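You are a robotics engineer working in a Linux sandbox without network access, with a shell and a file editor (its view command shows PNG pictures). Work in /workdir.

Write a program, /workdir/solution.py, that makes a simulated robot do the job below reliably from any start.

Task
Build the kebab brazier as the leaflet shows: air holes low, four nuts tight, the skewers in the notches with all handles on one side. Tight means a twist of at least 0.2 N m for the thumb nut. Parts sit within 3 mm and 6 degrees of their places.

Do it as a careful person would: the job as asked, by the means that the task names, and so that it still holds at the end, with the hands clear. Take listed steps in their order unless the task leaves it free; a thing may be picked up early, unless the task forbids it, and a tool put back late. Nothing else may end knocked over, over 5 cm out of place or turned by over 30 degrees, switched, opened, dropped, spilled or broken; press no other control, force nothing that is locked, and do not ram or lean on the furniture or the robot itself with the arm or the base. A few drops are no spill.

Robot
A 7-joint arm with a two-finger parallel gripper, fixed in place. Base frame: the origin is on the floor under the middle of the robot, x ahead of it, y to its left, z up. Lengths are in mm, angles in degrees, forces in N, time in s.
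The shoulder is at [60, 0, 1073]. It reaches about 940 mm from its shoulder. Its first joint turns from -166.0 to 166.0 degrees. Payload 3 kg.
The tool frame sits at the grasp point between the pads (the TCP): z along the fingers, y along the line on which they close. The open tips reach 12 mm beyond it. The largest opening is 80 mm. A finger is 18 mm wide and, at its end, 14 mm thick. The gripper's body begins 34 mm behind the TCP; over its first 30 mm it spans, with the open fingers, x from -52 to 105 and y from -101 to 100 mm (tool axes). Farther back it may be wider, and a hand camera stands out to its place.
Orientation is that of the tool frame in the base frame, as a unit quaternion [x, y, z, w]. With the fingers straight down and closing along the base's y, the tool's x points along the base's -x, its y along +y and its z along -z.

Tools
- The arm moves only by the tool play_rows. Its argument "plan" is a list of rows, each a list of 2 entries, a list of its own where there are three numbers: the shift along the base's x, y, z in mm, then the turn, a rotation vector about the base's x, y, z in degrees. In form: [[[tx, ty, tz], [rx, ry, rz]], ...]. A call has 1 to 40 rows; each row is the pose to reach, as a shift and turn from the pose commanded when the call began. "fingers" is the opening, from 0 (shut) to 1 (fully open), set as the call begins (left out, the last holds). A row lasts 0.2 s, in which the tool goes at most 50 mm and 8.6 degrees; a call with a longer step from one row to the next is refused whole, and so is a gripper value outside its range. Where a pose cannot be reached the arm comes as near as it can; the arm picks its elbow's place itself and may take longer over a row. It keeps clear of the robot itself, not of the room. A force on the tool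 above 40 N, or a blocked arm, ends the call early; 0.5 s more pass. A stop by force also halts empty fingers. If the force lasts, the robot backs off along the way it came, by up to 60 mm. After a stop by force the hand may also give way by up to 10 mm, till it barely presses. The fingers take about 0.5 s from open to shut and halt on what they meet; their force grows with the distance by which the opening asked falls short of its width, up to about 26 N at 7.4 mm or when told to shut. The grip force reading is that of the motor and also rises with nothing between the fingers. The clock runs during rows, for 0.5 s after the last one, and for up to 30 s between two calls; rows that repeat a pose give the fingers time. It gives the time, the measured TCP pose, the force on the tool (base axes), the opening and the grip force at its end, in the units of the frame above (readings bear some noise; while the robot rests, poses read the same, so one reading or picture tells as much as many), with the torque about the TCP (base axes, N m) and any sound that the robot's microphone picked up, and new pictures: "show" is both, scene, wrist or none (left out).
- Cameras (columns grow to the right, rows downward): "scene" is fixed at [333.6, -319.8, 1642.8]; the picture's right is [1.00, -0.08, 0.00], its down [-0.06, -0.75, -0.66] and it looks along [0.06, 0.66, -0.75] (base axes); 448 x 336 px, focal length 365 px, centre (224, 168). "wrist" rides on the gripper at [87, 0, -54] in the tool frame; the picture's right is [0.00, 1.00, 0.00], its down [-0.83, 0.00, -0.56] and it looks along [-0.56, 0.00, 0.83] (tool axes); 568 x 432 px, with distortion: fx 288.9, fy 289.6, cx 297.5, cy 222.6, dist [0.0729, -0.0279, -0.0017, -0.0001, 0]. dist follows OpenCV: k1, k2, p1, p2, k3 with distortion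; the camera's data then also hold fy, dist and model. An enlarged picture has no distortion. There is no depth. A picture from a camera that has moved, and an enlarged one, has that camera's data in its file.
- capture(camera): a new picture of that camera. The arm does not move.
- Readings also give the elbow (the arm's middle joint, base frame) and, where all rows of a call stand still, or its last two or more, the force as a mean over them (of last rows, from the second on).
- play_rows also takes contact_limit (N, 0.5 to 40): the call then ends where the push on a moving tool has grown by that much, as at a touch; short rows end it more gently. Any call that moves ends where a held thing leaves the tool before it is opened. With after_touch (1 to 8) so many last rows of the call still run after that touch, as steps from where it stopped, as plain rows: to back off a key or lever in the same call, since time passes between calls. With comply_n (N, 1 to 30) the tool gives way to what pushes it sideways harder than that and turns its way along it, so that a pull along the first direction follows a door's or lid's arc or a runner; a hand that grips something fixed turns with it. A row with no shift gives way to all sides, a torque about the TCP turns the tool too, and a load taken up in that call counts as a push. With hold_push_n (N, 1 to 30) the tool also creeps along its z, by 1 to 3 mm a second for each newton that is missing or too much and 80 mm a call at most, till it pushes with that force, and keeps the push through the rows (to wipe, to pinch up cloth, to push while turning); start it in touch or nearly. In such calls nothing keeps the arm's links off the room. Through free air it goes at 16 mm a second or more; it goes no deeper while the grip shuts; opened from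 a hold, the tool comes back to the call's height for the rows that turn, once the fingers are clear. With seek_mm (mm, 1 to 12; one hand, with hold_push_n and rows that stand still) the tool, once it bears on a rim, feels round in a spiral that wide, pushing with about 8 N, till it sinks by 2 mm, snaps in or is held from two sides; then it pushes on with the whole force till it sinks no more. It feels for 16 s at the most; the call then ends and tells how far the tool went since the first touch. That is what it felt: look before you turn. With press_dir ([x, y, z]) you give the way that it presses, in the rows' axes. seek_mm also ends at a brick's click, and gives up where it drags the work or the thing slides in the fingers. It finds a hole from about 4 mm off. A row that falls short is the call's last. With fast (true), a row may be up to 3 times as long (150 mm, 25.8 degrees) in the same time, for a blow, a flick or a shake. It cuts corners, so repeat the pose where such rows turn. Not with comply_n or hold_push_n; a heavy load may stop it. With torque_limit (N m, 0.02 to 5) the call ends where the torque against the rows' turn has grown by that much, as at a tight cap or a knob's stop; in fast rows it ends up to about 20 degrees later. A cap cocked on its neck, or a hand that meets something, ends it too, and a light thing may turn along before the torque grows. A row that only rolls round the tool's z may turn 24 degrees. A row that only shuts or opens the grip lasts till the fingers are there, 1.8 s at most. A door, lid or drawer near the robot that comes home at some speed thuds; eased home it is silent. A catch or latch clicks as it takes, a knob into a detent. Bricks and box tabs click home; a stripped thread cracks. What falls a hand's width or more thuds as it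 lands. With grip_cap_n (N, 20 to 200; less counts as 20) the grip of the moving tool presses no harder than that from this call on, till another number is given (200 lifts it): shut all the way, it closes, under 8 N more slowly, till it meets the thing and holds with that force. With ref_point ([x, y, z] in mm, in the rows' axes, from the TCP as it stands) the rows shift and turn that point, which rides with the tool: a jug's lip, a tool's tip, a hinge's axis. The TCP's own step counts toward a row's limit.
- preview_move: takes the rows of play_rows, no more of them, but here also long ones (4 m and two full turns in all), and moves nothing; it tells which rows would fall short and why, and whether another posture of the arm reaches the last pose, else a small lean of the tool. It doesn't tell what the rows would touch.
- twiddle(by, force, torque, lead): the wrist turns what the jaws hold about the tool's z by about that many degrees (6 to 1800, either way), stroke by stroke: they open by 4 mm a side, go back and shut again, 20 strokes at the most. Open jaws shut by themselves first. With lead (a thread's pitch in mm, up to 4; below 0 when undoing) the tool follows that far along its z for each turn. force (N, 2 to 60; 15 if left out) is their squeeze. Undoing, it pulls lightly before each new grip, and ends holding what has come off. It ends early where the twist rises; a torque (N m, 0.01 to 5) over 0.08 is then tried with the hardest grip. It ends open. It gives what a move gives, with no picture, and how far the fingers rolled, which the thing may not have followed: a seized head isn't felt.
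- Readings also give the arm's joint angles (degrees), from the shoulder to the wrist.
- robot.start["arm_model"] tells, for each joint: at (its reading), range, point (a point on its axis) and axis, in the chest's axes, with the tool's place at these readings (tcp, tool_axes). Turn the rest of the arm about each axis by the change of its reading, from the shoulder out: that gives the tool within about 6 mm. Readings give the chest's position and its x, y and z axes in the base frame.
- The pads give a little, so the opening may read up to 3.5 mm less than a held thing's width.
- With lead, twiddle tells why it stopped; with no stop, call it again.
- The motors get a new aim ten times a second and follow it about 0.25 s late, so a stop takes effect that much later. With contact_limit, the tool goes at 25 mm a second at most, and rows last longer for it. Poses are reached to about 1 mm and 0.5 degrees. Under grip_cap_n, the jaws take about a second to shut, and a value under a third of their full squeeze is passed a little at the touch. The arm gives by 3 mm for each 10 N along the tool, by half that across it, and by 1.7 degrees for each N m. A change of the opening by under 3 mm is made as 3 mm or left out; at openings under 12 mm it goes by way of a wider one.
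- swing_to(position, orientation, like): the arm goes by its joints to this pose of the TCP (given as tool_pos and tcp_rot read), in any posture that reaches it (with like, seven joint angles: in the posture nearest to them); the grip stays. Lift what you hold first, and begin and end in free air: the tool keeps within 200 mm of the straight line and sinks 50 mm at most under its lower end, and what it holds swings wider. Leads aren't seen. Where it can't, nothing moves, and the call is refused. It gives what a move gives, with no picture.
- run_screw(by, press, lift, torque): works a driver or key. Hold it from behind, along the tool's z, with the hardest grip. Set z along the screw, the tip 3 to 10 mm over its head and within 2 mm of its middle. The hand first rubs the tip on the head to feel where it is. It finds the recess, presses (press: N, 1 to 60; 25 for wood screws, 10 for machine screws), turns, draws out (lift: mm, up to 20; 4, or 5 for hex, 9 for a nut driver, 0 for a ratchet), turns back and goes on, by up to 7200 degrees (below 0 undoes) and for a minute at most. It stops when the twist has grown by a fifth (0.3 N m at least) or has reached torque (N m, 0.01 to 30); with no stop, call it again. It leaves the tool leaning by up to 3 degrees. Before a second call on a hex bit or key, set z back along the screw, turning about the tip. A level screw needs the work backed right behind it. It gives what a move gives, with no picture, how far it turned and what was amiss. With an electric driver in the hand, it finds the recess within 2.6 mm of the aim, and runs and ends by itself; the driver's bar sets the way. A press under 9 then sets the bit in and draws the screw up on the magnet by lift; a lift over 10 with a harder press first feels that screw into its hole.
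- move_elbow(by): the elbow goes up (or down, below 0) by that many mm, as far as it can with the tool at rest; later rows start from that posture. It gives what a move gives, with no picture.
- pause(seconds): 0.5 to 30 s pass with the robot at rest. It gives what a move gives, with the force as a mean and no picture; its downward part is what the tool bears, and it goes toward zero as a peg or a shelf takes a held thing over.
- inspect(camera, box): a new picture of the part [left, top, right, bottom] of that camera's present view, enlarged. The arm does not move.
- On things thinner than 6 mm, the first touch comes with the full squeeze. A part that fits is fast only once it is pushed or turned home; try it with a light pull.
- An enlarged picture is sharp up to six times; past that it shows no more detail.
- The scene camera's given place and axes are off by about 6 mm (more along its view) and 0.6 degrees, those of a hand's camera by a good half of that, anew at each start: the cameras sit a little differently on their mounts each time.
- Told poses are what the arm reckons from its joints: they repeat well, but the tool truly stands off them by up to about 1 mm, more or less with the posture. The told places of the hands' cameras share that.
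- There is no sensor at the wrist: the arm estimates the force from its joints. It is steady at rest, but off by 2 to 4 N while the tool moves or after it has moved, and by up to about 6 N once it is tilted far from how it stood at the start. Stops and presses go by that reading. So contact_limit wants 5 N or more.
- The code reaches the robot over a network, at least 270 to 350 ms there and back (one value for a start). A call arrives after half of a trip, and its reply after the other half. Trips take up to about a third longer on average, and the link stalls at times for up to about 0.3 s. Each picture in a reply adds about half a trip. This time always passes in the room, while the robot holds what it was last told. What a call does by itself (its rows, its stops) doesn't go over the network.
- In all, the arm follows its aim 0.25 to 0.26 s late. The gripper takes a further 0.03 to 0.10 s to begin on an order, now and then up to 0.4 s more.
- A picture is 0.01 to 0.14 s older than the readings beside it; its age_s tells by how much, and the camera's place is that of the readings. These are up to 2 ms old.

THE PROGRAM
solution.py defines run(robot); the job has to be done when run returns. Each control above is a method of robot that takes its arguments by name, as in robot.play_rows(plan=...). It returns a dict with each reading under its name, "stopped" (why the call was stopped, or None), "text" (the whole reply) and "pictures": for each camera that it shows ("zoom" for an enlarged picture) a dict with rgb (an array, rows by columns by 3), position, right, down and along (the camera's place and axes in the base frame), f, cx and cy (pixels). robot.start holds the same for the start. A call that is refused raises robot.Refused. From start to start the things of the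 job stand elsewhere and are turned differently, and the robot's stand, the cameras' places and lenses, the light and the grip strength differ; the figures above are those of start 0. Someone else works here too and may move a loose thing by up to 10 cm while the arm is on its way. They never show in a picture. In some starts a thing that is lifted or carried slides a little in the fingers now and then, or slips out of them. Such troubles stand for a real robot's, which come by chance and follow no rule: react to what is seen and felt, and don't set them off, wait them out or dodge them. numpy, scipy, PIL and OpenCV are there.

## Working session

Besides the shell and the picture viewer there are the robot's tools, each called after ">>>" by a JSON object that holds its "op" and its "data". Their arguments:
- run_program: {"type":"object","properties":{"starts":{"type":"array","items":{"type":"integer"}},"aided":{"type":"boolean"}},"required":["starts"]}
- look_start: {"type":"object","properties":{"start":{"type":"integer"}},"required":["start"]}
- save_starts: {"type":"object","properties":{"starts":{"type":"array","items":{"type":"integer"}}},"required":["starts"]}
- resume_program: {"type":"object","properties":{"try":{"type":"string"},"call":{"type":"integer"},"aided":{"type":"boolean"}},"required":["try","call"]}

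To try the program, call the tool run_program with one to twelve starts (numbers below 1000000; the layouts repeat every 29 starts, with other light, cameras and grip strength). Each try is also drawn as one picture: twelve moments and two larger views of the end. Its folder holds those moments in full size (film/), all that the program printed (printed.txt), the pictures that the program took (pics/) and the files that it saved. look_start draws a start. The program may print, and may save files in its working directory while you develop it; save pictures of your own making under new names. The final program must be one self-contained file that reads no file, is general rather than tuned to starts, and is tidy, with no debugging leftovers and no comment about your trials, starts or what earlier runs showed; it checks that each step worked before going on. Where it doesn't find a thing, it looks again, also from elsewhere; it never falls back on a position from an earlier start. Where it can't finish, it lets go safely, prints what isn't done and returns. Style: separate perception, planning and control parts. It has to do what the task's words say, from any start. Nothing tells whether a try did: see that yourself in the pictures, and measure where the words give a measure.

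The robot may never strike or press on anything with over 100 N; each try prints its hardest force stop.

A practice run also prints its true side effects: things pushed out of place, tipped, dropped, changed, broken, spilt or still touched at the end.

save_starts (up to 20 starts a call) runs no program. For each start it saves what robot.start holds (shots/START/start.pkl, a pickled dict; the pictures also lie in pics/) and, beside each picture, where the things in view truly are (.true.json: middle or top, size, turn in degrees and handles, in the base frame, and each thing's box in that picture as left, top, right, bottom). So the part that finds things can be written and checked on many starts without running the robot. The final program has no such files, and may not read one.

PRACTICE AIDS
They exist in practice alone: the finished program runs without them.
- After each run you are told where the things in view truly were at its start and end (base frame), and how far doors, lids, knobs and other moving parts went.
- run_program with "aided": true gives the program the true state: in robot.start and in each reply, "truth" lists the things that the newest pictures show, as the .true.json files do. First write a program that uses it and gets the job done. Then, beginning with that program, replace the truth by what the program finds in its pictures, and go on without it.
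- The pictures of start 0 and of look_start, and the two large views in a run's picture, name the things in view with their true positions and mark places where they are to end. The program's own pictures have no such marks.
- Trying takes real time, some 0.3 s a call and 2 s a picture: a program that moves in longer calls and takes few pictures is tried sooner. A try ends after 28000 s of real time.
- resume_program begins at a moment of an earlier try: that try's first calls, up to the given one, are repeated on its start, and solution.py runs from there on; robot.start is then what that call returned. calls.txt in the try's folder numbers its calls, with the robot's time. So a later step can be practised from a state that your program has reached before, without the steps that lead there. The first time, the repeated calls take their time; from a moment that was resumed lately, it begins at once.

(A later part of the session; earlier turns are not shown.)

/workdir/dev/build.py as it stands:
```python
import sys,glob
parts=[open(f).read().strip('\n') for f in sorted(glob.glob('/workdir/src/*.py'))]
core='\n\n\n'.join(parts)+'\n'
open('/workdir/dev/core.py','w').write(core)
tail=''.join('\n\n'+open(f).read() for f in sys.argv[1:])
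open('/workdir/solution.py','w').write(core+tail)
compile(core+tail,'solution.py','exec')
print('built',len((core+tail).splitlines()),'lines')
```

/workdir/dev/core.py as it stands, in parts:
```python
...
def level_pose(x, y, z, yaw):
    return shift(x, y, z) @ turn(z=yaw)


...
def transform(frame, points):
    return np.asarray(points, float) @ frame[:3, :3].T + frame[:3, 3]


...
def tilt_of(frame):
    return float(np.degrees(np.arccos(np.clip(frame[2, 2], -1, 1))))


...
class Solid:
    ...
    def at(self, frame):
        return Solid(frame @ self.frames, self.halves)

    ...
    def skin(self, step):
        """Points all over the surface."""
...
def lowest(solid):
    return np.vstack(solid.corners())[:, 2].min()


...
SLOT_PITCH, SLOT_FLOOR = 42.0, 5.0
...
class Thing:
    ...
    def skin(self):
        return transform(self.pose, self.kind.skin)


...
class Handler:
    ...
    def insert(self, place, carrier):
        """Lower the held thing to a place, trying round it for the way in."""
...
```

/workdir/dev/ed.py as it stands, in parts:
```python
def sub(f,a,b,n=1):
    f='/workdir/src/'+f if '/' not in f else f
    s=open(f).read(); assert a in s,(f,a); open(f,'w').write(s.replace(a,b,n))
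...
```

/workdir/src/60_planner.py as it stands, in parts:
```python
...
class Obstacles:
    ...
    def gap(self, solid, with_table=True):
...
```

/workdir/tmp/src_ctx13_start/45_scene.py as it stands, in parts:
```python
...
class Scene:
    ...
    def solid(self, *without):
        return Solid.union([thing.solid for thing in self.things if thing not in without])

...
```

```bash
cd /workdir && sed -n 174p src/45_scene.py; sed -n 365p src/60_planner.py; cat src/45_scene.py src/47_tracking.py
```

```text
        return height > -5 and (height < 2 and tilt_of(frame) < 4 or self.solid().gap(transform(frame, kind.skin).T) < 5)
            spots = [level_pose(x, SLOT_PITCH * slot, SLOT_FLOOR, yaw) for x, slot, yaw in product(xs, (-1, 0, 1), (0, 180))]
# ----------------------------------------------------------------------------
# Perception: what stands where on the table
# ----------------------------------------------------------------------------

STOCK = {BASE: 1, GRATE: 1, RAIL: 2, RACK: 1, REST: 1, POST: 4, NUT: 4, LEAFLET: 1, SKEWER: 5}
TABLE_HEIGHTS = (640.0, 860.0)


def nearest_views(views, point, count=5):
    showing = [view for view in views if sample(view.clear(), view.project(point)).item() > 0.5]
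    return sorted(showing, key=lambda view: np.linalg.norm(view.position - point))[:count]


def likeness(views, colour, points):
    """How much some points look like a colour, as a mean over the pictures that show them."""
    shown, alike = np.sum([(sample(view.clear(), view.project(points)).sum(),
                            sample(view.cue(colour.likeness) * view.clear(), view.project(points)).sum())
                           for view in views], axis=0)
    return alike / max(shown, 1e-6)


def break_in_edge(views, frame):
    """How much the gleaming edge along a frame's x fades at the origin, as between two plates."""
    gap, flanks = (transform(frame, box(xs, (-1, 0, 1), [0])) for xs in (spaced(-8, 8, 4), (-40, -32, -24, 24, 32, 40)))
    return likeness(views, GLEAM, flanks) - likeness(views, GLEAM, gap)


def work_centre(picture):
    """Roughly where the job lies, from the red and brass things in the scene camera's picture."""
    rgb = picture["rgb"].reshape(-1, 3).astype(float)
    view = View(picture, balance=1 / np.median(rgb, axis=0))
    pixels = np.argwhere((view.cue(RED.likeness) > 0.5) | (view.cue(BRASS.likeness) > 0.5))[:, ::-1]
    points = view.at_height(pixels, np.mean(TABLE_HEIGHTS) + 20)
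    points = points[np.abs(np.linalg.norm(points[:, :2], axis=1) - 650) < 350]
    if len(points) < 10:
        return None
    crowd = cKDTree(points).query_ball_point(points, 300)
    return np.median(points[max(crowd, key=len)], axis=0)


def find_base(views, centre):
    """The base's pose, which also tells the table's height."""
    found = []
    for height in spaced(*TABLE_HEIGHTS, 20):
        space = ColourSpace(views, (*centre[:2], height), 550, 24, cell=5.0)
        found += space.search(BASE.patches, np.eye(4), BASE.folds, least=0.5)[:1]
    for _, guess in sorted(found, key=lambda entry: -entry[0])[:3]:
        fit = fit_pose(nearest_views(views, guess[:3, 3]), BASE.features, guess, (15, 15, 20, 0, 0, 5), 20)
        if fit.support > 0.3:
            return fit.pose
    return None


def find_brink(views, feet, yaw):
    """How clearly a straight edge shows beyond some points on the table, and how far out it lies."""
    outward, across, heights = transform(turn(z=-yaw), feet).T
    lines, spots = outward.max() + np.arange(-12, 320, 4), spaced(across.min(), across.max(), 12)
    points = transform(turn(z=yaw), box(lines, spots, [heights.min()])).reshape(len(lines), -1, 3)
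    steps, count = 0, 60
    for view in views:
        colours, clear = (sample(image, view.project(points)) for image in (view.cue(logarithm), view.clear()))
        shown = np.minimum(clear[2:], clear[:-2]) > 0.99
        steps = steps + np.sum(np.tanh((colours[2:] - colours[:-2]) / 0.05) * shown[..., None], axis=1)
        count = count + shown.sum(1)
    steps = np.abs(steps).max(1) / count
    return steps.max(), max(lines[steps.argmax() if steps.max() > 0.3 else 0], outward.max())


def find_ground(views, scene):
    """The corners of the table top. It is taken to end at the last thing on it where no edge shows."""
    feet = np.vstack([thing.skin for thing in scene.things])
    feet = feet[feet[:, 2] < scene.table + 12]
    toward = bearing(-feet.mean(0))
    front = max(toward + np.arange(-60, 61, 1.5), key=lambda yaw: find_brink(views, feet, yaw)[0])
    ahead, left, right = (find_brink(views, feet, front + side)[1] for side in (0, 90, -90))
    return transform(turn(z=front), box((np.min(feet @ heading(front)), ahead), (-right, left), [0]))[[0, 1, 3, 2], :2]


class Scene:
    """The things that are found, lost or in need of another look, and the ground: the outline of the table."""

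    def __init__(self, base):
        self.table = base[2, 3]
        self.base = Thing(BASE, base)
        self.things = [self.base]
        self.lost = []
        self.doubtful = []
        self.ground = np.zeros((0, 2))

    def supposing(self, gone=(), added=()):
        """The scene as it would be after a change."""
        scene = copy(self)
        scene.things = [thing for thing in self.things if thing not in gone] + list(added)
        return scene

    @property
    def rack(self):
        return self.of_kind(RACK)[0]

    @property
    def top(self):
        """How high over the table the parts reach."""
        return max(np.max(thing.solid.corners(), axis=(0, 1))[2] for thing in self.of_kind(BASE, *STEPS)) - self.table

    def of_kind(self, *kinds):
        return [thing for thing in self.things if thing.kind in kinds]

    def solid(self, *without):
        return Solid.union([thing.solid for thing in self.things if thing not in without])

    def loose(self, *kinds):
        return [thing for thing in self.of_kind(*kinds) if thing.carrier is not self.base]

    def is_over_base(self, thing):
        return bool(np.all(np.abs(transform(inverse(self.base.pose), thing.centre)[:2]) < BASE.size[:2] / 2))

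    def riders(self, carrier):
        return [thing for thing in self.things if thing.carrier is carrier]

    def move(self, thing, frame):
        for rider in self.riders(thing):
            rider.pose = frame @ inverse(thing.pose) @ rider.pose
        thing.pose = frame

    def missing(self):
        return [kind for kind, count in STOCK.items() if len(self.of_kind(kind)) < count]

    def doubt(self, *things):
        self.doubtful += [thing for thing in things if thing not in self.doubtful]

    def forget(self, thing):
        if thing in self.things:
            self.things.remove(thing)
            thing.stand = thing.pose
        if thing not in self.lost:
            self.lost.append(thing)

    def vacant(self, kind):
        """The seats of a kind that are still empty."""
        seated = [thing.pose for thing in self.of_kind(kind) if thing.carrier is self.base]
        seats = [self.base.pose @ seat for seat in SEATS[kind]]
        return [seat for seat in seats if all(distance(seat, taken) > 15 for taken in seated)]

    def take_stock(self, views, strictness=1.0):
        """Find the things that are still missing."""
        space = ColourSpace(views, self.base.pose[:3, 3], 750)
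        for kind in self.missing():
            for thing in self.discover(kind, space, STOCK[kind] - len(self.of_kind(kind)), strictness):
                if kind is RACK:
                    self.things += [Thing(plate, thing.pose @ place, thing) for plate, place in RACK_LOAD]

    def discover(self, kind, space, count, strictness):
        guesses = [guess for stance in kind.stances
                   for guess in space.search(kind.patches, stance, kind.folds, 0.25 * strictness)]
        found = []
        for _, guess in sorted(guesses, key=lambda entry: -entry[0]):
            if len(found) < count and not self.is_taken(kind, guess):
                fit = self.examine(kind, guess, space.views)
                if fit.support > 0.4 * strictness and not self.is_taken(kind, fit.pose):
                    found.append(Thing(kind, fit.pose))
                    self.things.append(found[-1])
        return found

    def is_taken(self, kind, frame):
        """Whether a known thing stands where this one is thought to show its colour."""
        points = transform(frame, kind.patches[0].solid.skin(10.0))
        alike = [thing for thing in self.things if set(thing.kind.colours) & set(kind.colours)]
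        taken = self.solid().grown(1) + Solid.union(thing.solid.grown((2, 2, 30)) for thing in alike)
        return taken.contains(points).mean() > 0.3

    def is_borne(self, kind, frame):
        """Whether a thing would lie on the table or on something, at a pose."""
        height = lowest(kind.solid.at(frame)) - self.table
        return height > -5 and (height < 2 and tilt_of(frame) < 4 or self.solid().gap(transform(frame, kind.skin).T) < 5)

    def laid(self, frame, stance):
        """A stance on the table, at a pose's place and heading."""
        return level_pose(*frame[:2, 3], self.table, yaw_of(frame)) @ shift(*-stance[:2, 3]) @ stance

    def examine(self, kind, guess, views):
        """The best fit of a thing near a rough guess."""
        middle = pose(kind.patches[0].solid.frames[:, :3, 3].mean(0))
        views = nearest_views(views, transform(guess, middle[:3, 3]))
        others = self.solid()

        def fit(features, start, spread, search):
            return fit_pose(views, features, start, spread, search, middle, others)

        if kind is SKEWER:
            guess = fit(kind.features[:1], guess, (8, 5, 8, 0, 8, 8), 7).pose
            ways = [guess @ middle @ turn(z=way) @ inverse(middle) for way in (0, 180)]
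            laid = [self.laid(way @ middle, stance @ middle) for way in ways for stance in kind.stances[:2]]
            resting = [fit(kind.features, each @ inverse(middle), (4, 3, 0, 0, 0, 3), 6) for each in laid]
            free = [fit(kind.features, way @ middle @ turn(y=dip) @ inverse(middle), (3, 2, 3, 0, 6, 3), 6)
                    for way in ways for dip in (-5, 0, 5)]
            fits = resting + [each._replace(count=0.9 * each.count) for each in free
                              if all(distance(each.pose, other.pose) > 7 or angle(each.pose, other.pose) > 3.5
                                     for other in resting)]
            fits = [each for each in fits if self.is_borne(kind, each.pose)] or resting
        elif kind is RACK:
            edges, faces = ([piece for plate, place in RACK_LOAD for piece in placed(place, plate.details[index].shape)]
                            for index in (0, 1))
            features = [Feature(edges, STEEL), Feature(faces + kind.features[0].shape, WOOD)]
            rough = max((fit(features, guess @ shift(along), (10, 3, 0, 0, 0, 2), 6) for along in (-16, -8, 0, 8, 16)),
                        key=lambda each: each.count).pose
            guess = max(kind.twins(rough), key=lambda twin: break_in_edge(views, twin @ shift(0, -SLOT_PITCH, 65)))
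            fits = [fit(features, guess, (3, 3, 0, 0, 0, 1), 3)]
        elif kind is NUT:
            fits = [fit(kind.features, guess @ shift(3 * x, 3 * y), (5, 5, 0, 0, 0, 0), 4) for x, y in CORNERS]
        elif kind is POST:
            fits = [fit(kind.features, guess @ turn(z=yaw), (5, 5, 0, 0, 0, 20), 5) for yaw in (0, 30, 60)]
        elif kind is GRATE:
            bed = [Feature(kind.patches[0].solid.corners(), IRON)]
            rough = max((fit(bed, guess @ shift(along, across), (7, 7, 0, 0, 0, 4), 7)
                         for along, across in product((0, -12, 12), repeat=2)), key=merit).pose
            fits = [fit(kind.features, rough @ shift(along), (3, 3, 0, 0, 0, 1.5), 3) for along in range(-16, 17, 4)]
        elif kind is LEAFLET:
            fits = [fit(kind.features, guess, (15, 15, 0, 0, 0, 4), 15)]
        else:
            fits = [fit(kind.features, guess @ shift(along, across), (7, 7, 0, 0, 0, 4), 7)
                    for along, across in product((0, -10, 10, -20, 20), (0, -8, 8) if kind is REST else [0])]
        return max(fits, key=lambda each: each.count)
# ----------------------------------------------------------------------------
# Perception: following a known thing from close by
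# ----------------------------------------------------------------------------

def is_slotted(thing, rack):
    skin = transform(inverse(rack.pose), thing.skin)
    foot = skin[skin[:, 2] < RACK.size[2] - 4]
    return (thing.kind in PLATES and len(foot) > 10 and np.abs(wrap(foot[:, 1], SLOT_PITCH)).mean() < 7
            and np.all(np.abs(foot.mean(0)[:2]) < RACK.size[:2] / 2)
            and abs(thing.pose[:3, 1] @ rack.pose[:3, 1]) > 0.96)


def track_standing(scene, thing, views, search, held=NOTHING):
    """The fit of a thing that should still be about where it was. A plate in the rack may lean to either side."""
    kind = thing.kind
    toppled = tilt_of(thing.pose) > 12
    features = kind.marks if toppled else kind.details if scene.is_over_base(thing) else kind.features
    if is_slotted(thing, scene.rack):
        pivot = pose(thing.skin[np.argsort(thing.skin[:, 2])[:20]].mean(0), scene.rack.pose[:3, :3])
        spread = (search, 0.7, 0, 0.6 * search, 0, 0.5)
        steps = [move(x=way * search) for move in (shift, turn) for way in both(0.8)]
    else:
        pivot = level_pose(*thing.centre, yaw_of(thing.pose))
        spread = (search, search, 0, 0, 0, {POST: 8.0, NUT: 8.0 * toppled}.get(kind, 1.5))
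        steps = [pose(0.8 * search * heading(way)) for way in range(0, 360, 90)]
    pivot, others = inverse(thing.pose) @ pivot, (scene.solid(thing) + held).grown(-0.5)
    fits = [fit_pose(views, features, thing.pose, spread, search, pivot, others)]
    for step in steps if fits[0].support < 0.7 else ():
        start = thing.pose @ pivot @ step @ inverse(pivot)
        fits.append(fit_pose(views, features, start, spread, search / 2, pivot, others))
    return max(fits, key=lambda fit: fit.count * (1.15 if fit is fits[0] else 1))


def end_support(scene, thing, view):
    """The share of a thing's crosswise edges that show. Its sides look the same wherever it has slid along them."""
    found = []
    for feature in thing.kind.features:
        points, pixels, normals = outline(view, feature.shape, thing.pose, scene.solid(thing), 2.0)
        lengthwise = unit(view.project(transform(thing.pose @ shift(1), points)) - pixels)
        crosswise = np.abs(np.sum(lengthwise * normals, axis=1)) > 0.7
        found += list(np.isfinite(find_edges(view, feature.colour, pixels[crosswise], normals[crosswise], 2.5)))
    return np.mean(found) if len(found) > 5 else 1.0


def track_base(scene, base, views, guess, held=NOTHING):
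    """The fit of the base with the posts and nuts on it. Its rim alone is easily taken for its shadow."""
    riders, onto_base = scene.riders(base), inverse(base.pose)
    features = BASE.details + [Feature(placed(onto_base @ thing.pose, feature.shape), feature.colour)
                               for thing in riders if thing.kind in (POST, NUT) for feature in thing.kind.features]
    others = scene.solid(base, *riders) + held
    work = Solid.union(thing.solid for thing in riders).at(onto_base).grown(-2.5)

    def fit(start):
        return fit_pose(views, features, start, (1, 1, 0, 0, 0, 0.3), 3, others=others + work.at(start))

    unmoved = fit(guess)
    if unmoved.support > 0.7:
        return unmoved
    moved = max((fit(pose(3.5 * heading(way)) @ guess) for way in range(0, 360, 45)), key=merit)
    return moved if moved.count > 1.35 * unmoved.count else unmoved


def track_holder(scene, holder, views, guess, held=NOTHING, asides=(0, 10, -10)):
    """The fit of the rack or the skewers' rest. It may have been pushed aside, so its rim is sought first."""
    features, others = holder.kind.features, scene.solid(holder) + held

    def fit(shown, start, search):
        return fit_pose(views, shown, start, np.array([1, 1, 0, 0, 0, 0.3]) * search / 3, search, others=others)

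    starts = [guess] + [fit(features[:1], guess @ shift(y=aside), 13).pose for aside in asides]
    return max((fit(features, start, 3) for start in starts), key=lambda each: each.count)


def track_slots(scene, place, view, held):
    """A plate's place, moved to where its two posts truly stand."""
    posts = sorted(scene.of_kind(POST), key=lambda post: distance(post.pose, place))[:2]
    ends, seen = [], []
    for post in posts:
        ends.append(place @ shift(transform(inverse(place), post.centre)[0]))
        fit = track_standing(scene, post, [view], 2, held)
        trust = fit.count / (fit.count + 8) * (fit.support > 0.5 and distance(fit.pose, ends[-1]) < 4)
        seen.append(blend(ends[-1], fit.pose, trust)[:3, 3])
    skew = bearing(seen[1] - seen[0]) - bearing((ends[1] - ends[0])[:3, 3])
    return level_pose(*np.mean(seen, axis=0), yaw_of(place) + skew)


def has_swung(plate, view, tool):
    """Whether the near top corner of a held plate has left its place in the picture."""
    end = np.sign(plate.pose[:3, 0] @ tool[:3, 0]) * plate.kind.size[0] / 2
    corner = transform(plate.pose, box([end], spaced(-0.6, 0.6, 0.3), [plate.kind.size[2]]))
    pixels = view.project(corner)
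    onward = view.project(corner + 1.8 * tool[:3, 0]) - pixels
    return np.isfinite(find_edges(view, MIRROR, pixels, unit(onward), np.linalg.norm(onward[0]))).mean() < 0.5


def track_held(scene, thing, view, tool):
    """The fit of a thing between the pads, where it may have slid and swung."""
    kind, pivot = thing.kind, inverse(thing.pose) @ tool
    features, others = kind.details, scene.solid()
    if roll_of(pivot) > 45:
        starts = [tool @ turn(x=roll) @ inverse(pivot) for roll in (0, 5, -5, 10, -10)]
        return max((fit_pose([view], kind.marks, start, (2, 0.4, 2, 4, 4, 1), 4, pivot, others) for start in starts),
                   key=merit)

    def likelihood(fit):
        moved = inverse(tool) @ fit.pose @ pivot
        return fit.support - 0.005 * (distance(moved, np.eye(4)) + angle(moved, np.eye(4)))

    starts = [tool @ shift(x, 0, z) @ turn(y=swing) @ inverse(pivot) for swing in (0, 2.5, -2.5, 5, -5)
              for x, z in ((0, 0), (2, 0), (-2, 0), (4, 0), (-4, 0), (0, 3), (0, 6), (0, 9))]
    rough = max((fit_pose([view], features, start, (1, 0.4, 1, 0.3, 1, 0.3), 1.5, pivot, others) for start in starts),
                key=likelihood)
    return fit_pose([view], features, rough.pose, (3, 0.4, 5, 0.3, 3, 0.3), 0.5, pivot, others)
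```

```bash
cd /workdir && cat src/48_fallen.py src/20_parts.py
```

```text
# ----------------------------------------------------------------------------
# Perception: finding a thing that has fallen or been moved, however it lies
# ----------------------------------------------------------------------------

Fall = namedtuple("Fall", "attitudes variants likenesses")


def leanings(rolls, pitches):
    return [turn(y=pitch) @ turn(x=roll) for roll, pitch in product(rolls, pitches)]


def slides(*lengths):
    return [shift(length) for length in lengths]


FLIP = leanings((0, 180), [0])
ROLLS = leanings(range(0, 360, 15), [0])
HOLES_HIGH = [shift(z=36) @ turn(x=180)]
RAIL_ROLLS = leanings((0, 20, -20, 45, -45, 90, -90, 124, -124), [0])
NUT_TURNS = FLIP + [turn(z=yaw) @ turn(y=80) for yaw in range(0, 360, 45)]
POST_TURNS = [turn(z=roll) for roll in (0, 30, 60)]
FALLS = {POST: Fall(leanings([0], (0, 40, 70, 90)), POST_TURNS, POST_TURNS),
         LONG_PLATE: Fall(leanings([90], range(0, 41, 5)), ROLLS, slides(0, 22, -22, 44, -44) + HOLES_HIGH),
         SHORT_PLATE: Fall(leanings([90], range(0, 91, 15)), ROLLS, slides(0, 26, -26) + HOLES_HIGH),
         GRATE: Fall(leanings((0, 20, 40), (0, 12, -12, 25, -25)), slides(0, 4, -4), slides(0, 12, -12, 24, -24)),
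         RAIL: Fall(leanings([0], (0, 7, 15, 25, 40)), RAIL_ROLLS, RAIL_ROLLS + slides(12, -12, 38, -38, 76, -76)),
         NUT: Fall(FLIP, NUT_TURNS, NUT_TURNS),
         SKEWER: Fall(leanings([0], (0, 15, 35, 60)), [turn(), turn(z=180)], leanings([0], (0, 5, -5, 10, -10)))}


REPOSES = {POST: [POST.resting(turn(y=tilt)) for tilt in (0, 90)],
           GRATE: [np.eye(4)],
           RAIL: [RAIL.resting(turn(x=roll)) for roll in (0, 90, 124)],
           NUT: [NUT.resting(turn(y=tilt)) for tilt in (0, 73, 180)],
           SKEWER: SKEWER.stances[:1],
           **{kind: [kind.resting(turn(x=90))] for kind in PLATES}}


def seek_fallen(scene, kind, space, hints=(), tries=5):
    """The best free fit of a kind of thing: at the hinted poses, or where its colour shows unaccounted for."""
    fall, others = FALLS[kind], scene.solid().grown(-1)
    middle = kind.patches[0].solid.frames[:, :3, 3].mean(0)
    swing = float(np.clip(1200 / kind.size.max(), 6, 25))
    spread = {NUT: (7, 7, 7, 25, 25, 0), SKEWER: (7, 7, 7, 0, 10, 10)}.get(kind, (7, 7, 7, 15, swing, swing))

    def fit(start, search):
        views = nearest_views(space.views, transform(start, middle))
        found = fit_pose(views, kind.marks, start, spread, search, pose(middle), others)
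        skin = transform(found.pose, kind.skin)
        sunk = (skin[:, 2] < scene.table - 6) | others.grown(-2).contains(skin)
        return found if sunk.mean() < 0.1 else found._replace(count=0)

    def best(start, changes, search):
        return max((fit(start @ about(middle, change), search) for change in changes), key=merit)

    hinted = max((fit(hint, 5) for hint in hints), key=merit, default=None)
    fits = [best(hinted.pose, fall.likenesses, 4)] if hinted else []
    guesses = [guess for attitude in fall.attitudes
               for guess in space.search(kind.patches, kind.resting(attitude), 1, 0.2, lifts=14, count=3)]
    guesses = [guess for _, guess in sorted(guesses, key=lambda entry: -entry[0])]
    for attempt in range(tries):
        if not guesses or attempt and any(each.support > 0.75 and each.count > kind.size.max() for each in fits):
            break
        guess = guesses.pop(0)
        fits.append(best(best(guess, fall.variants, 7).pose, fall.likenesses, 4))
        guesses = [other for other in guesses if distance(other, guess) > 10 or angle(other, guess) > 15]
    return max(fits, key=merit, default=Fit(np.eye(4), 0, 0))


def levelled(kind, frame):
    """A round thing's pose, turned about its own axis till its y lies level."""
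    if kind is SKEWER:
        return frame @ turn(x=np.degrees(np.arctan2(-frame[2, 1], frame[2, 2])))
    return frame @ turn(z=np.degrees(np.arctan2(frame[2, 1], frame[2, 0]))) if kind is NUT else frame


def lay_downs(scene, kind, frame):
    """A pose set down on the bare table in each attitude that is stable there, with the slant and drop it takes."""
    frame = levelled(kind, frame)
    centre = transform(frame, kind.middle)
    for repose in REPOSES[kind]:
        upward = max((twin[:3, :3] @ repose[2, :3] for twin in kind.twins(frame)), key=lambda way: way[2])
        slant = np.degrees(np.arccos(min(upward[2], 1)))
        drop = centre[2] - scene.table - transform(repose, kind.middle)[2]
        yield slant, drop, shift(z=-drop) @ about(centre, turn(*slant * unit(np.cross(upward, UP)))) @ frame


def laid_down(scene, kind, frame):
    return min(lay_downs(scene, kind, frame), key=lambda way: way[0])[2]


def reposed(scene, kind, fit, views):
    """A fit set down on the bare table, if the pictures agree."""
    others, levels = scene.solid().grown(-1), []
    propped = others.gap(transform(fit.pose, kind.skin).T) < 6
    for slant, drop, laid in lay_downs(scene, kind, fit.pose):
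        if slant < (18 if propped else 35) and abs(drop) < 12:
            centre = transform(laid, kind.middle)
            level = fit_pose(nearest_views(views, centre), kind.marks, laid, (6, 6, 0, 0, 0, 5), 6,
                             inverse(laid) @ pose(centre), others)
            if level.count > 0.75 * fit.count and not others.grown(-2).contains(transform(level.pose, kind.skin)).any():
                levels.append(level)
    return max(levels, key=merit, default=fit)


def is_seated(kind, frame, seat):
    along, across, up = transform(inverse(seat), transform(frame, kind.middle)) - kind.middle
    raised = NUT_TRAVEL + 5 if kind is NUT else 0
    return (np.hypot(along, across) < (2.5 if kind in (GRATE, SKEWER) else 4) and -4 < up < 3.5 + raised
            and min(angle(frame, twin) for twin in kind.twins(seat)) < (12 if kind in (NUT, POST) else 5))


def stood_in_slot(kind, frame, rack):
    """A plate's pose with its foot in the rack's nearest slot, leaning so that its top edge stays where it is."""
    upright = rack.pose @ in_slot(kind, inverse(rack.pose) @ frame)
    aside = transform(inverse(upright) @ frame, kind.size * UP)[1]
    return upright @ turn(x=-np.degrees(aside / kind.size[2]))


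def settle(scene, thing, frame, views):
    """Take a lost thing back into the scene at a pose: in a seat, in the rack, on the table or anyhow."""
    kind = thing.kind
    thing.pose, thing.carrier, thing.tight = levelled(kind, frame), None, False
    seats = [seat for seat in scene.vacant(kind) if is_seated(kind, thing.pose, seat)]
    if seats:
        thing.pose, thing.carrier = (pose(frame[:3, 3], seats[0][:3, :3]) if kind is NUT else seats[0]), scene.base
    elif kind in PLATES:
        thing.carrier = scene.rack if is_slotted(thing, scene.rack) else None
        if thing.carrier and tilt_of(frame) < 12:
            thing.pose = stood_in_slot(kind, frame, scene.rack)
    elif kind is not SKEWER and tilt_of(frame) < 12 and abs(frame[2, 3] - scene.table) < 5:
        upright = scene.examine(kind, scene.laid(thing.pose, np.eye(4)), views)
        if kind in (NUT, POST) or tilt_of(frame) < 4:
            thing.pose = upright.pose
    thing.fallen |= kind is not SKEWER and tilt_of(thing.pose) > 12
    scene.lost.remove(thing)
    scene.things.append(thing)


def seek_lost(scene, views, centre, reach):
    """Seek the lost things round a point; gives those that were found."""
    found = []
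    for thing in list(scene.lost):
        space = ColourSpace(views, np.r_[centre[:2], scene.table], reach, 140, known=scene.things, quorum=2.5)
        slots = [scene.rack.pose @ slot for kind, slot in RACK_LOAD if kind is thing.kind]
        usual = [place for place in [thing.stand] + scene.vacant(thing.kind) + slots
                 if all(distance(place, other.pose) > 10 for other in scene.of_kind(thing.kind))]
        fit = reposed(scene, thing.kind, seek_fallen(scene, thing.kind, space, [thing.pose] + usual), views)
        if fit.count and tilt_of(fit.pose) < 12:
            usual.append(fit.pose)
        plain = max((track_standing(scene, Thing(thing.kind, place), nearest_views(views, place[:3, 3]), 6)
                     for place in usual), key=merit, default=fit)
        if plain.count > 40 and plain.support > max(0.6, fit.support - 0.1):
            fit = plain
        if fit.support > 0.5 and fit.count > max(40, 0.6 * thing.kind.size.max()):
            settle(scene, thing, fit.pose, views)
            found.append(thing)
    return found


def follow_carrier(scene, carrier, views):
    """Bring the pose of the base, the rack or the skewers' rest up to date."""
    kind, riders = carrier.kind, scene.riders(carrier)

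    def fit_near(guess, around):
        near = nearest_views(views, guess[:3, 3])
        if kind is BASE:
            return track_base(scene, carrier, near, guess)
        return track_holder(around, carrier, near, guess, asides=(0, 10, -10, 22, -22))

    fit = fit_near(carrier.pose, scene)
    if fit.tried > 150 and fit.support < 0.45:
        rest = scene.supposing([carrier, *riders])
        space = ColourSpace(views, carrier.pose[:3, 3], 260, 30, known=rest.things)
        guesses = [min(kind.twins(guess), key=lambda twin: angle(twin, carrier.pose))
                   for _, guess in space.search(kind.patches[:1], np.eye(4), kind.folds, count=3)]
        fit = max([fit] + [fit_near(guess, rest) for guess in guesses], key=merit)
    if fit.count > 100 and fit.support > 0.35:
        scene.move(carrier, fit.pose)


def review(scene, views, suspect):
    """Find a suspect thing anew, and with it all round it that is no longer as it was."""
    place = suspect.centre
    if suspect.kind in STEPS:
        scene.forget(suspect)
    near = [thing for thing in scene.things if thing.solid.gap(suspect.skin.T) < 115]
    for thing in near:
        if thing.kind in (BASE, RACK, REST):
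            follow_carrier(scene, thing, views)
    for thing in near:
        if thing.kind in STEPS and (thing.carrier is not scene.base or thing.kind is suspect.kind):
            search = 7 if thing.carrier is scene.rack else 4
            fit = track_standing(scene, thing, nearest_views(views, thing.centre), search)
            if fit.tried > 40 and fit.support < {scene.base: 0.35, scene.rack: 0.5, None: 0.65}[thing.carrier]:
                scene.forget(thing)
            elif fit.tried > 40 and thing.carrier is not scene.base:
                thing.pose = fit.pose
    seek_lost(scene, views, place, 330)
# ----------------------------------------------------------------------------
# The things of the job. Each has its origin under its middle and x along its length.
# ----------------------------------------------------------------------------

Feature = namedtuple("Feature", "shape colour")
Patch = namedtuple("Patch", "solid colour")
CORNERS = [(1, 1), (-1, 1), (-1, -1), (1, -1)]
ROD_X, ROD_Y, ROD_SHOULDER, ROD_TOP = 115.0, 55.0, 88.0, 100.0
FLOOR = 18.0
WALL = 62.0
NOTCH_PITCH = 38.0
SLOT_PITCH, SLOT_FLOOR = 42.0, 5.0
NUT_TRAVEL = 6.8
TOLERANCE = 3.0


class Kind:
    """What one kind of thing takes up, and what shows of it.

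    Its features show over the table, its details over the base, and its marks when it has fallen.
    """

    def __init__(self, name, solid, features, patches, folds=2, stances=(np.eye(4),), details=None, marks=None):
        self.name = name
        self.solid = solid
        self.features = features
        self.details = details or features
        self.marks = marks or features
        self.patches = patches
        self.colours = [patch.colour for patch in patches]
        self.folds = folds
        self.stances = list(stances)
        corners = np.vstack(solid.corners())
        self.middle = (corners.min(0) + corners.max(0)) / 2
        self.size = np.ptp(corners, axis=0)
        self.skin = solid.skin(10.0 if self.size.max() > 300 else 5.0)

    def twins(self, frame):
        """The poses in which the thing looks the same."""
        return [frame @ turn(z=360 * index / self.folds) for index in range(self.folds)]

    def resting(self, attitude):
        """The thing in an attitude, with its middle over the origin and its lowest point at height 0."""
        corners = np.vstack([piece for feature in self.marks for piece in feature.shape])
        return shift(*-transform(attitude, self.middle)[:2], -transform(attitude, corners)[:, 2].min()) @ attitude


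class Thing:
    """One thing. Its carrier is the base or the rack, if it sits in one; its stand is where it last rested."""

    def __init__(self, kind, frame, carrier=None):
        self.kind = kind
        self.pose = self.home = self.stand = frame
        self.carrier = carrier
        self.fallen = self.tight = False
        self.failed_grips = []

    @property
    def centre(self):
        return transform(self.pose, self.kind.middle)

    @property
    def solid(self):
        return self.kind.solid.at(self.pose)

    @property
    def skin(self):
        return transform(self.pose, self.kind.skin)


def base_kind():
    tray = Solid.of((both(130.6), both(71), (13.7, 23.5)))
    rods = Solid.of(*[((ROD_X * x - 3, ROD_X * x + 3), (ROD_Y * y - 3, ROD_Y * y + 3), (FLOOR, ROD_TOP))
                      for x, y in CORNERS])
    rims = Solid.of(*[extent for side in (-1, 1) for extent in (
        (both(130.6), (side * 67.5, side * 71)[::side], (0, 23.5)),
        ((side * 127, side * 130.6)[::side], both(71), (0, 23.5)))])
    floor = Solid.of((both(130.6), both(71), (8, FLOOR)))
    shanks, tips = ([lathe(*rings, centre=(ROD_X * x, ROD_Y * y), sides=12) for x, y in CORNERS]
                    for rings in (((3, 24), (3, 96.5), (1.95, ROD_TOP)), ((1.95, ROD_TOP),)))
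    rim = Feature(tray.corners(), BLACK)
    return Kind("base", floor + rims + rods, [rim], [Patch(tray, BLACK)],
                details=[rim, Feature(shanks, MIRROR), Feature(tips, MIRROR)])


def post_kind():
    tops = [box((3.5, 9.7), (3.5, 9.7), [WALL]) * (x, y, 1) for x, y in CORNERS]
    block = np.vstack([box((5, 8.45), (5, 8.45), [0]), box((2.5, 10.95), (2.5, 10.95), (2.5, 59)), tops[0]])
    sides = Feature([block * (x, y, 1) for x, y in CORNERS] + [lathe((5.7, 0), (5.7, 61))], RED)
    solid = Solid.of((both(11), both(11), (0, WALL)))
    return Kind("post", solid, [sides], [Patch(solid, RED)], folds=4, details=[sides, Feature(tops, MIRROR)])


def plate_kind(name, length, holes):
    solid = Solid.of((both(length / 2), both(1.25), (0, 60)))
    edge = box(both(length / 2), both(1.27), (59.9, 60))
    sheet = np.vstack([box(both(length / 2), both(1.27), (5, 60)), box(both(length / 2 - 2.5), both(1.27), [0])])
    row = Solid.of(*[((x - 3.5, x + 3.5), both(3.5), (8.5, 15.5)) for x in holes])
    holes = [transform(shift(x, 0, 12) @ turn(x=90), lathe((3.75, 0), sides=12)) for x in holes]
    return Kind(name, solid, [Feature([edge], STEEL), Feature([edge], MIRROR)], [Patch(row, HOLE)],
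                details=[Feature([edge], MIRROR), Feature([sheet], MIRROR)],
                marks=[Feature([sheet], MIRROR), Feature(holes, MIRROR)])


def grate_kind():
    bars = Solid.of((both(100), both(42), (0, 12)))
    tops = [box((x - 2, x + 2), both(37.5), [12]) for x in range(-96, 97, 12)]
    sides = [box(both(100), (y - 2, y + 2), [12]) for y in both(40)]
    handle = [transform(shift(0, 0, 47) @ turn(y=90), lathe((4, -23), (4, 23), sides=8))]
    handle += [np.vstack([lathe((4, z), centre=(x * side, 0), sides=8) for x, z in ((24, 12), (21, 47))])
               for side in (-1, 1)]
    return Kind("grate", bars + Solid.of((both(28), both(4), (12, 51))),
                [Feature(tops + sides, MIRROR), Feature(handle, MIRROR)], [Patch(bars, IRON), Patch(bars, BLACK)],
                details=[Feature(tops, SHEEN), Feature(sides + handle, MIRROR)])


def rail_kind():
    bar = Solid.of((both(127), both(11), (0, 6)))
    ends = np.r_[-102.5, NOTCH_PITCH * np.arange(-2, 3), 102.5]
    teeth = [np.vstack([box((left + gap, right - gap), both(3), zs) for gap, zs in ((3.5, (6, 13)), (7.5, [18]))])
             for left, right in zip(ends, ends[1:])]
    holes = [lathe((3.8, 6), centre=(x, 0), sides=12) for x in both(ROD_X)]
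    whole = Feature(bar.corners() + teeth, BLACK)
    return Kind("rail", bar + Solid.of((both(99), both(3), (6, 18))), [whole], [Patch(bar, BLACK)],
                details=[Feature(bar.corners(), MIRROR), Feature(teeth, SHEEN)],
                marks=[whole, Feature(teeth + holes, MIRROR)])


def nut_kind():
    shape = [lathe((13.4, 14.5), (13.4, 24.7), (11, 26)), lathe((6.8, 0), (6.8, 15)), lathe((9, 0), (6.8, 4.5))]
    head = Solid.of((both(13.5), both(8), (14.5, 26)), (both(8), both(13.5), (14.5, 26)))
    return Kind("nut", head + Solid.of((both(8), both(8), (0, 14.5))), [Feature(shape, BRASS)],
                [Patch(head, BRASS)], folds=24, details=[Feature(shape, MIRROR)])


def skewer_kind():
    """Unlike the others, a skewer has its origin on its axis. The point is at +x."""
    handle = Solid.of(((-120, -56), both(8), both(8)))
    blade = Solid.of(((-56, 120), both(2.5), both(2.5)))
    grip = transform(turn(y=90), lathe((5.8, -120), (7.75, -113.5), (7.75, -60.5), (6.8, -56)))
    steel = np.vstack([box((-56, 108), both(2.5), both(2.5)), [(120, 0, 0)]])
    stances = [shift(-90, 0, height) @ turn(y=dip) @ shift(90) for height, dip in ((9, 1.9), (24.5, 0), (13, -12))]
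    return Kind("skewer", handle + blade, [Feature([grip], BROWN), Feature([steel], MIRROR)],
                [Patch(handle, BROWN)], 1, stances)


def rack_kind():
    bars = Solid.of(*[(both(114), (SLOT_PITCH * slot + side * 2.25, SLOT_PITCH * slot + side * 12)[::side], (0, 20))
                      for slot in (-1, 0, 1) for side in (-1, 1)])
    solid = bars + Solid.of((both(114), both(54), (0, SLOT_FLOOR)))
    tops = [corners[corners[:, 2] > 0] for corners in bars.corners()]
    whole, middle_plate = Solid.of((both(114), both(54), (0, 20))), Solid.of((both(108), both(1.5), (64, 65)))
    return Kind("rack", solid, [Feature(solid.corners(), WOOD), Feature(tops, MIRROR)],
                [Patch(whole, WOOD), Patch(middle_plate, GLEAM)])


def rest_kind():
    bars = Solid.of(*[(both(104), (55 * side - 7, 55 * side + 7), (0, 22)) for side in (-1, 1)],
                    *[((86 * side - 7, 86 * side + 7), both(48), (0, 10)) for side in (-1, 1)])
    return Kind("skewer rest", bars, [Feature(bars.corners(), WOOD)], [Patch(bars, WOOD)])


def leaflet_kind():
    lean = turn(x=60)
    sheet = Solid.of((both(214), (0, 305), (-4, 0))).at(lean)
    figures = Solid.of(((65, 140), (33, 75), (0, 0)), ((-147, -57), (25, 80), (0, 0))).at(lean)
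    face = transform(lean, box(both(214), (0, 305), [0]))
    return Kind("leaflet", sheet, [Feature([face], MIRROR)], [Patch(figures, INK)], folds=1)


BASE, POST, GRATE, RAIL, NUT, SKEWER = base_kind(), post_kind(), grate_kind(), rail_kind(), nut_kind(), skewer_kind()
LONG_PLATE, SHORT_PLATE = plate_kind("long plate", 216, range(-88, 89, 22)), plate_kind("short plate", 96, (-26, 0, 26))
PLATES = (LONG_PLATE, SHORT_PLATE)
RACK, REST, LEAFLET = rack_kind(), rest_kind(), leaflet_kind()
RACK_LOAD = ([(LONG_PLATE, shift(0, y, SLOT_FLOOR)) for y in (0, SLOT_PITCH)]
             + [(SHORT_PLATE, shift(x, -SLOT_PITCH, SLOT_FLOOR)) for x in both(64)])

POST_TOP = FLOOR + WALL
SKEWER_OFFSET = 24.0
SEATS = {POST: [shift(ROD_X * x, ROD_Y * y, FLOOR) for x, y in CORNERS],
         LONG_PLATE: [shift(0, y, FLOOR) for y in both(ROD_Y)],
         SHORT_PLATE: [level_pose(x, 0, FLOOR, 90) for x in both(ROD_X)],
         GRATE: [shift(0, 0, FLOOR)],
         RAIL: [shift(0, y, POST_TOP) for y in both(ROD_Y)],
         NUT: [shift(ROD_X * x, ROD_Y * y, POST_TOP + 6) for x, y in CORNERS],
         SKEWER: [level_pose(NOTCH_PITCH * notch, -SKEWER_OFFSET, POST_TOP + 9, 90) for notch in range(-2, 3)]}
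STEPS = list(SEATS)


def in_slot(kind, frame):
    """A plate's pose in the rack's frame, set squarely into the nearest slot."""
    x, y, _ = transform(frame, kind.middle)
    return shift(x, y - wrap(y, SLOT_PITCH), SLOT_FLOOR) @ kind.resting(pose(rotation=np.round(frame[:3, :3])))


def pad_solid(opening):
    return Solid.of(*[(both(9), (side * opening / 2, side * (opening / 2 + 9.1))[::side], (-4.7, 10.05))
                      for side in (-1, 1)])


def finger_solid(opening):
    half = opening / 2
    return Solid.of(*[extent for side in (-1, 1) for extent in (
        (both(9), (side * half, side * (half + 14))[::side], (-5, 12)),
        (both(9), (side * (half + 5), side * (half + 21))[::side], (-15, -5)),
        (both(10), (side * (half + 5), side * (half + 26))[::side], (-34, -15)))])


HAND_BODY = Solid.of((both(24), both(101), (-50, -34)), (both(32), both(101), (-105, -50)),
                     ((-52, -30), both(16), (-72, -35)), ((72, 110), both(16), (-80, -46)),
                     ((30, 80), both(10), (-95, -60)), (both(55), both(55), (-260, -105)))
```

```bash
cd /workdir && python3 - <<'E'
import sys; sys.path.insert(0,'dev')
from ed import *
sub('45_scene.py','''        height = lowest(kind.solid.at(frame)) - self.table
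        return height > -5 and (height < 2 and tilt_of(frame) < 4 or self.solid().gap(transform(frame, kind.skin).T) < 5)''','''        height, skin = lowest(kind.solid.at(frame)) - self.table, transform(frame, kind.skin)
        return height > -5 and (height < 2 and tilt_of(frame) < 4 or self.solid().gap(skin.T) < 5)''')
sub('60_planner.py','''            spots = [level_pose(x, SLOT_PITCH * slot, SLOT_FLOOR, yaw) for x, slot, yaw in product(xs, (-1, 0, 1), (0, 180))]''','''            spots = [level_pose(x, SLOT_PITCH * slot, SLOT_FLOOR, yaw)
                     for x, slot, yaw in product(xs, (-1, 0, 1), (0, 180))]''')
E
cat dev/par.sh; timeout 560 dev/par.sh tmp/p1.py 2>&1 | tail -45
```

```text
#!/bin/bash
# usage: par.sh script  (runs over layouts 0..19 on two cores)
export OMP_NUM_THREADS=1 OPENBLAS_NUM_THREADS=1
python3 $1 0 1 2 3 4 5 6 7 8 9 > /workdir/tmp/o1 2>&1 & python3 $1 10 11 12 13 14 15 16 17 18 19 > /workdir/tmp/o2 2>&1; wait; cat /workdir/tmp/o1 /workdir/tmp/o2
0 3s 
1 3s 
2 7s rail: park nut w26 p13 r0>p13 r0 t0 c3
3 3s 
4 26s post: park skewer w16 p-21 r0>p-19 r0 t1 c22 | nut: park nut w26 p13 r0>p13 r0 t0 c3, park nut w26 p13 r0>p13 r0 t0 c3
5 13s rail: park nut w26 p13 r0>p13 r0 t0 c3 | skewe: seat skewer w5 p-8 r0>p-6 r0 t0 c24
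6 14s nut: park nut w26 p-13 r0>p-13 r0 t0 c3 | skewe: seat skewer w5 p-15 r0>p-13 r0 t0 c27
7 3s 
8 12s long : park nut w26 p-13 r0>p-13 r0 t0 c3 | nut: park nut w26 p-13 r0>p-13 r0 t0 c3
9 9s nut: park nut w26 p13 r0>p13 r0 t0 c3 | skewe: seat skewer w5 p34 r0>p32 r0 t0 c33
10 3s 
11 16s long : tow long plate w3 p0 r2>p0 r2 t2 c15 | nut: park nut w26 p-21 r0>p-21 r0 t0 c5
12 11s post: park skewer w16 p0 r0>p-2 r0 t1 c10, seat post w22 p-17 r0>p-17 r0 t0 c21 | skewe: seat skewer w5 p8 r0>p6 r0 t0 c24
13 5s 
14 6s rail: park nut w26 p-6 r0>p-6 r0 t0 c4
15 7s long : tow long plate w3 p0 r5>p0 r5 t4 c34
16 4s 
17 11s rail: park nut w26 p6 r0>p6 r0 t0 c1
18 35s post: park skewer w16 p21 r0>p23 r0 t1 c19, park skewer w16 p21 r0>p23 r0 t1 c25, park post w31 p26 r0>p26 r0 t0 c39 | long : tow long plate w3 p-13 r0>p-13 r0 t0 c17 | nut: park nut w26 p-13 r0>p-13 r0 t0 c3
19 4s post: park nut w26 p0 r0>p0 r0 t0 c0
```

```bash
cd /workdir && python3 dev/build.py dev/tail_log.py
```

```text
built 2887 lines
```

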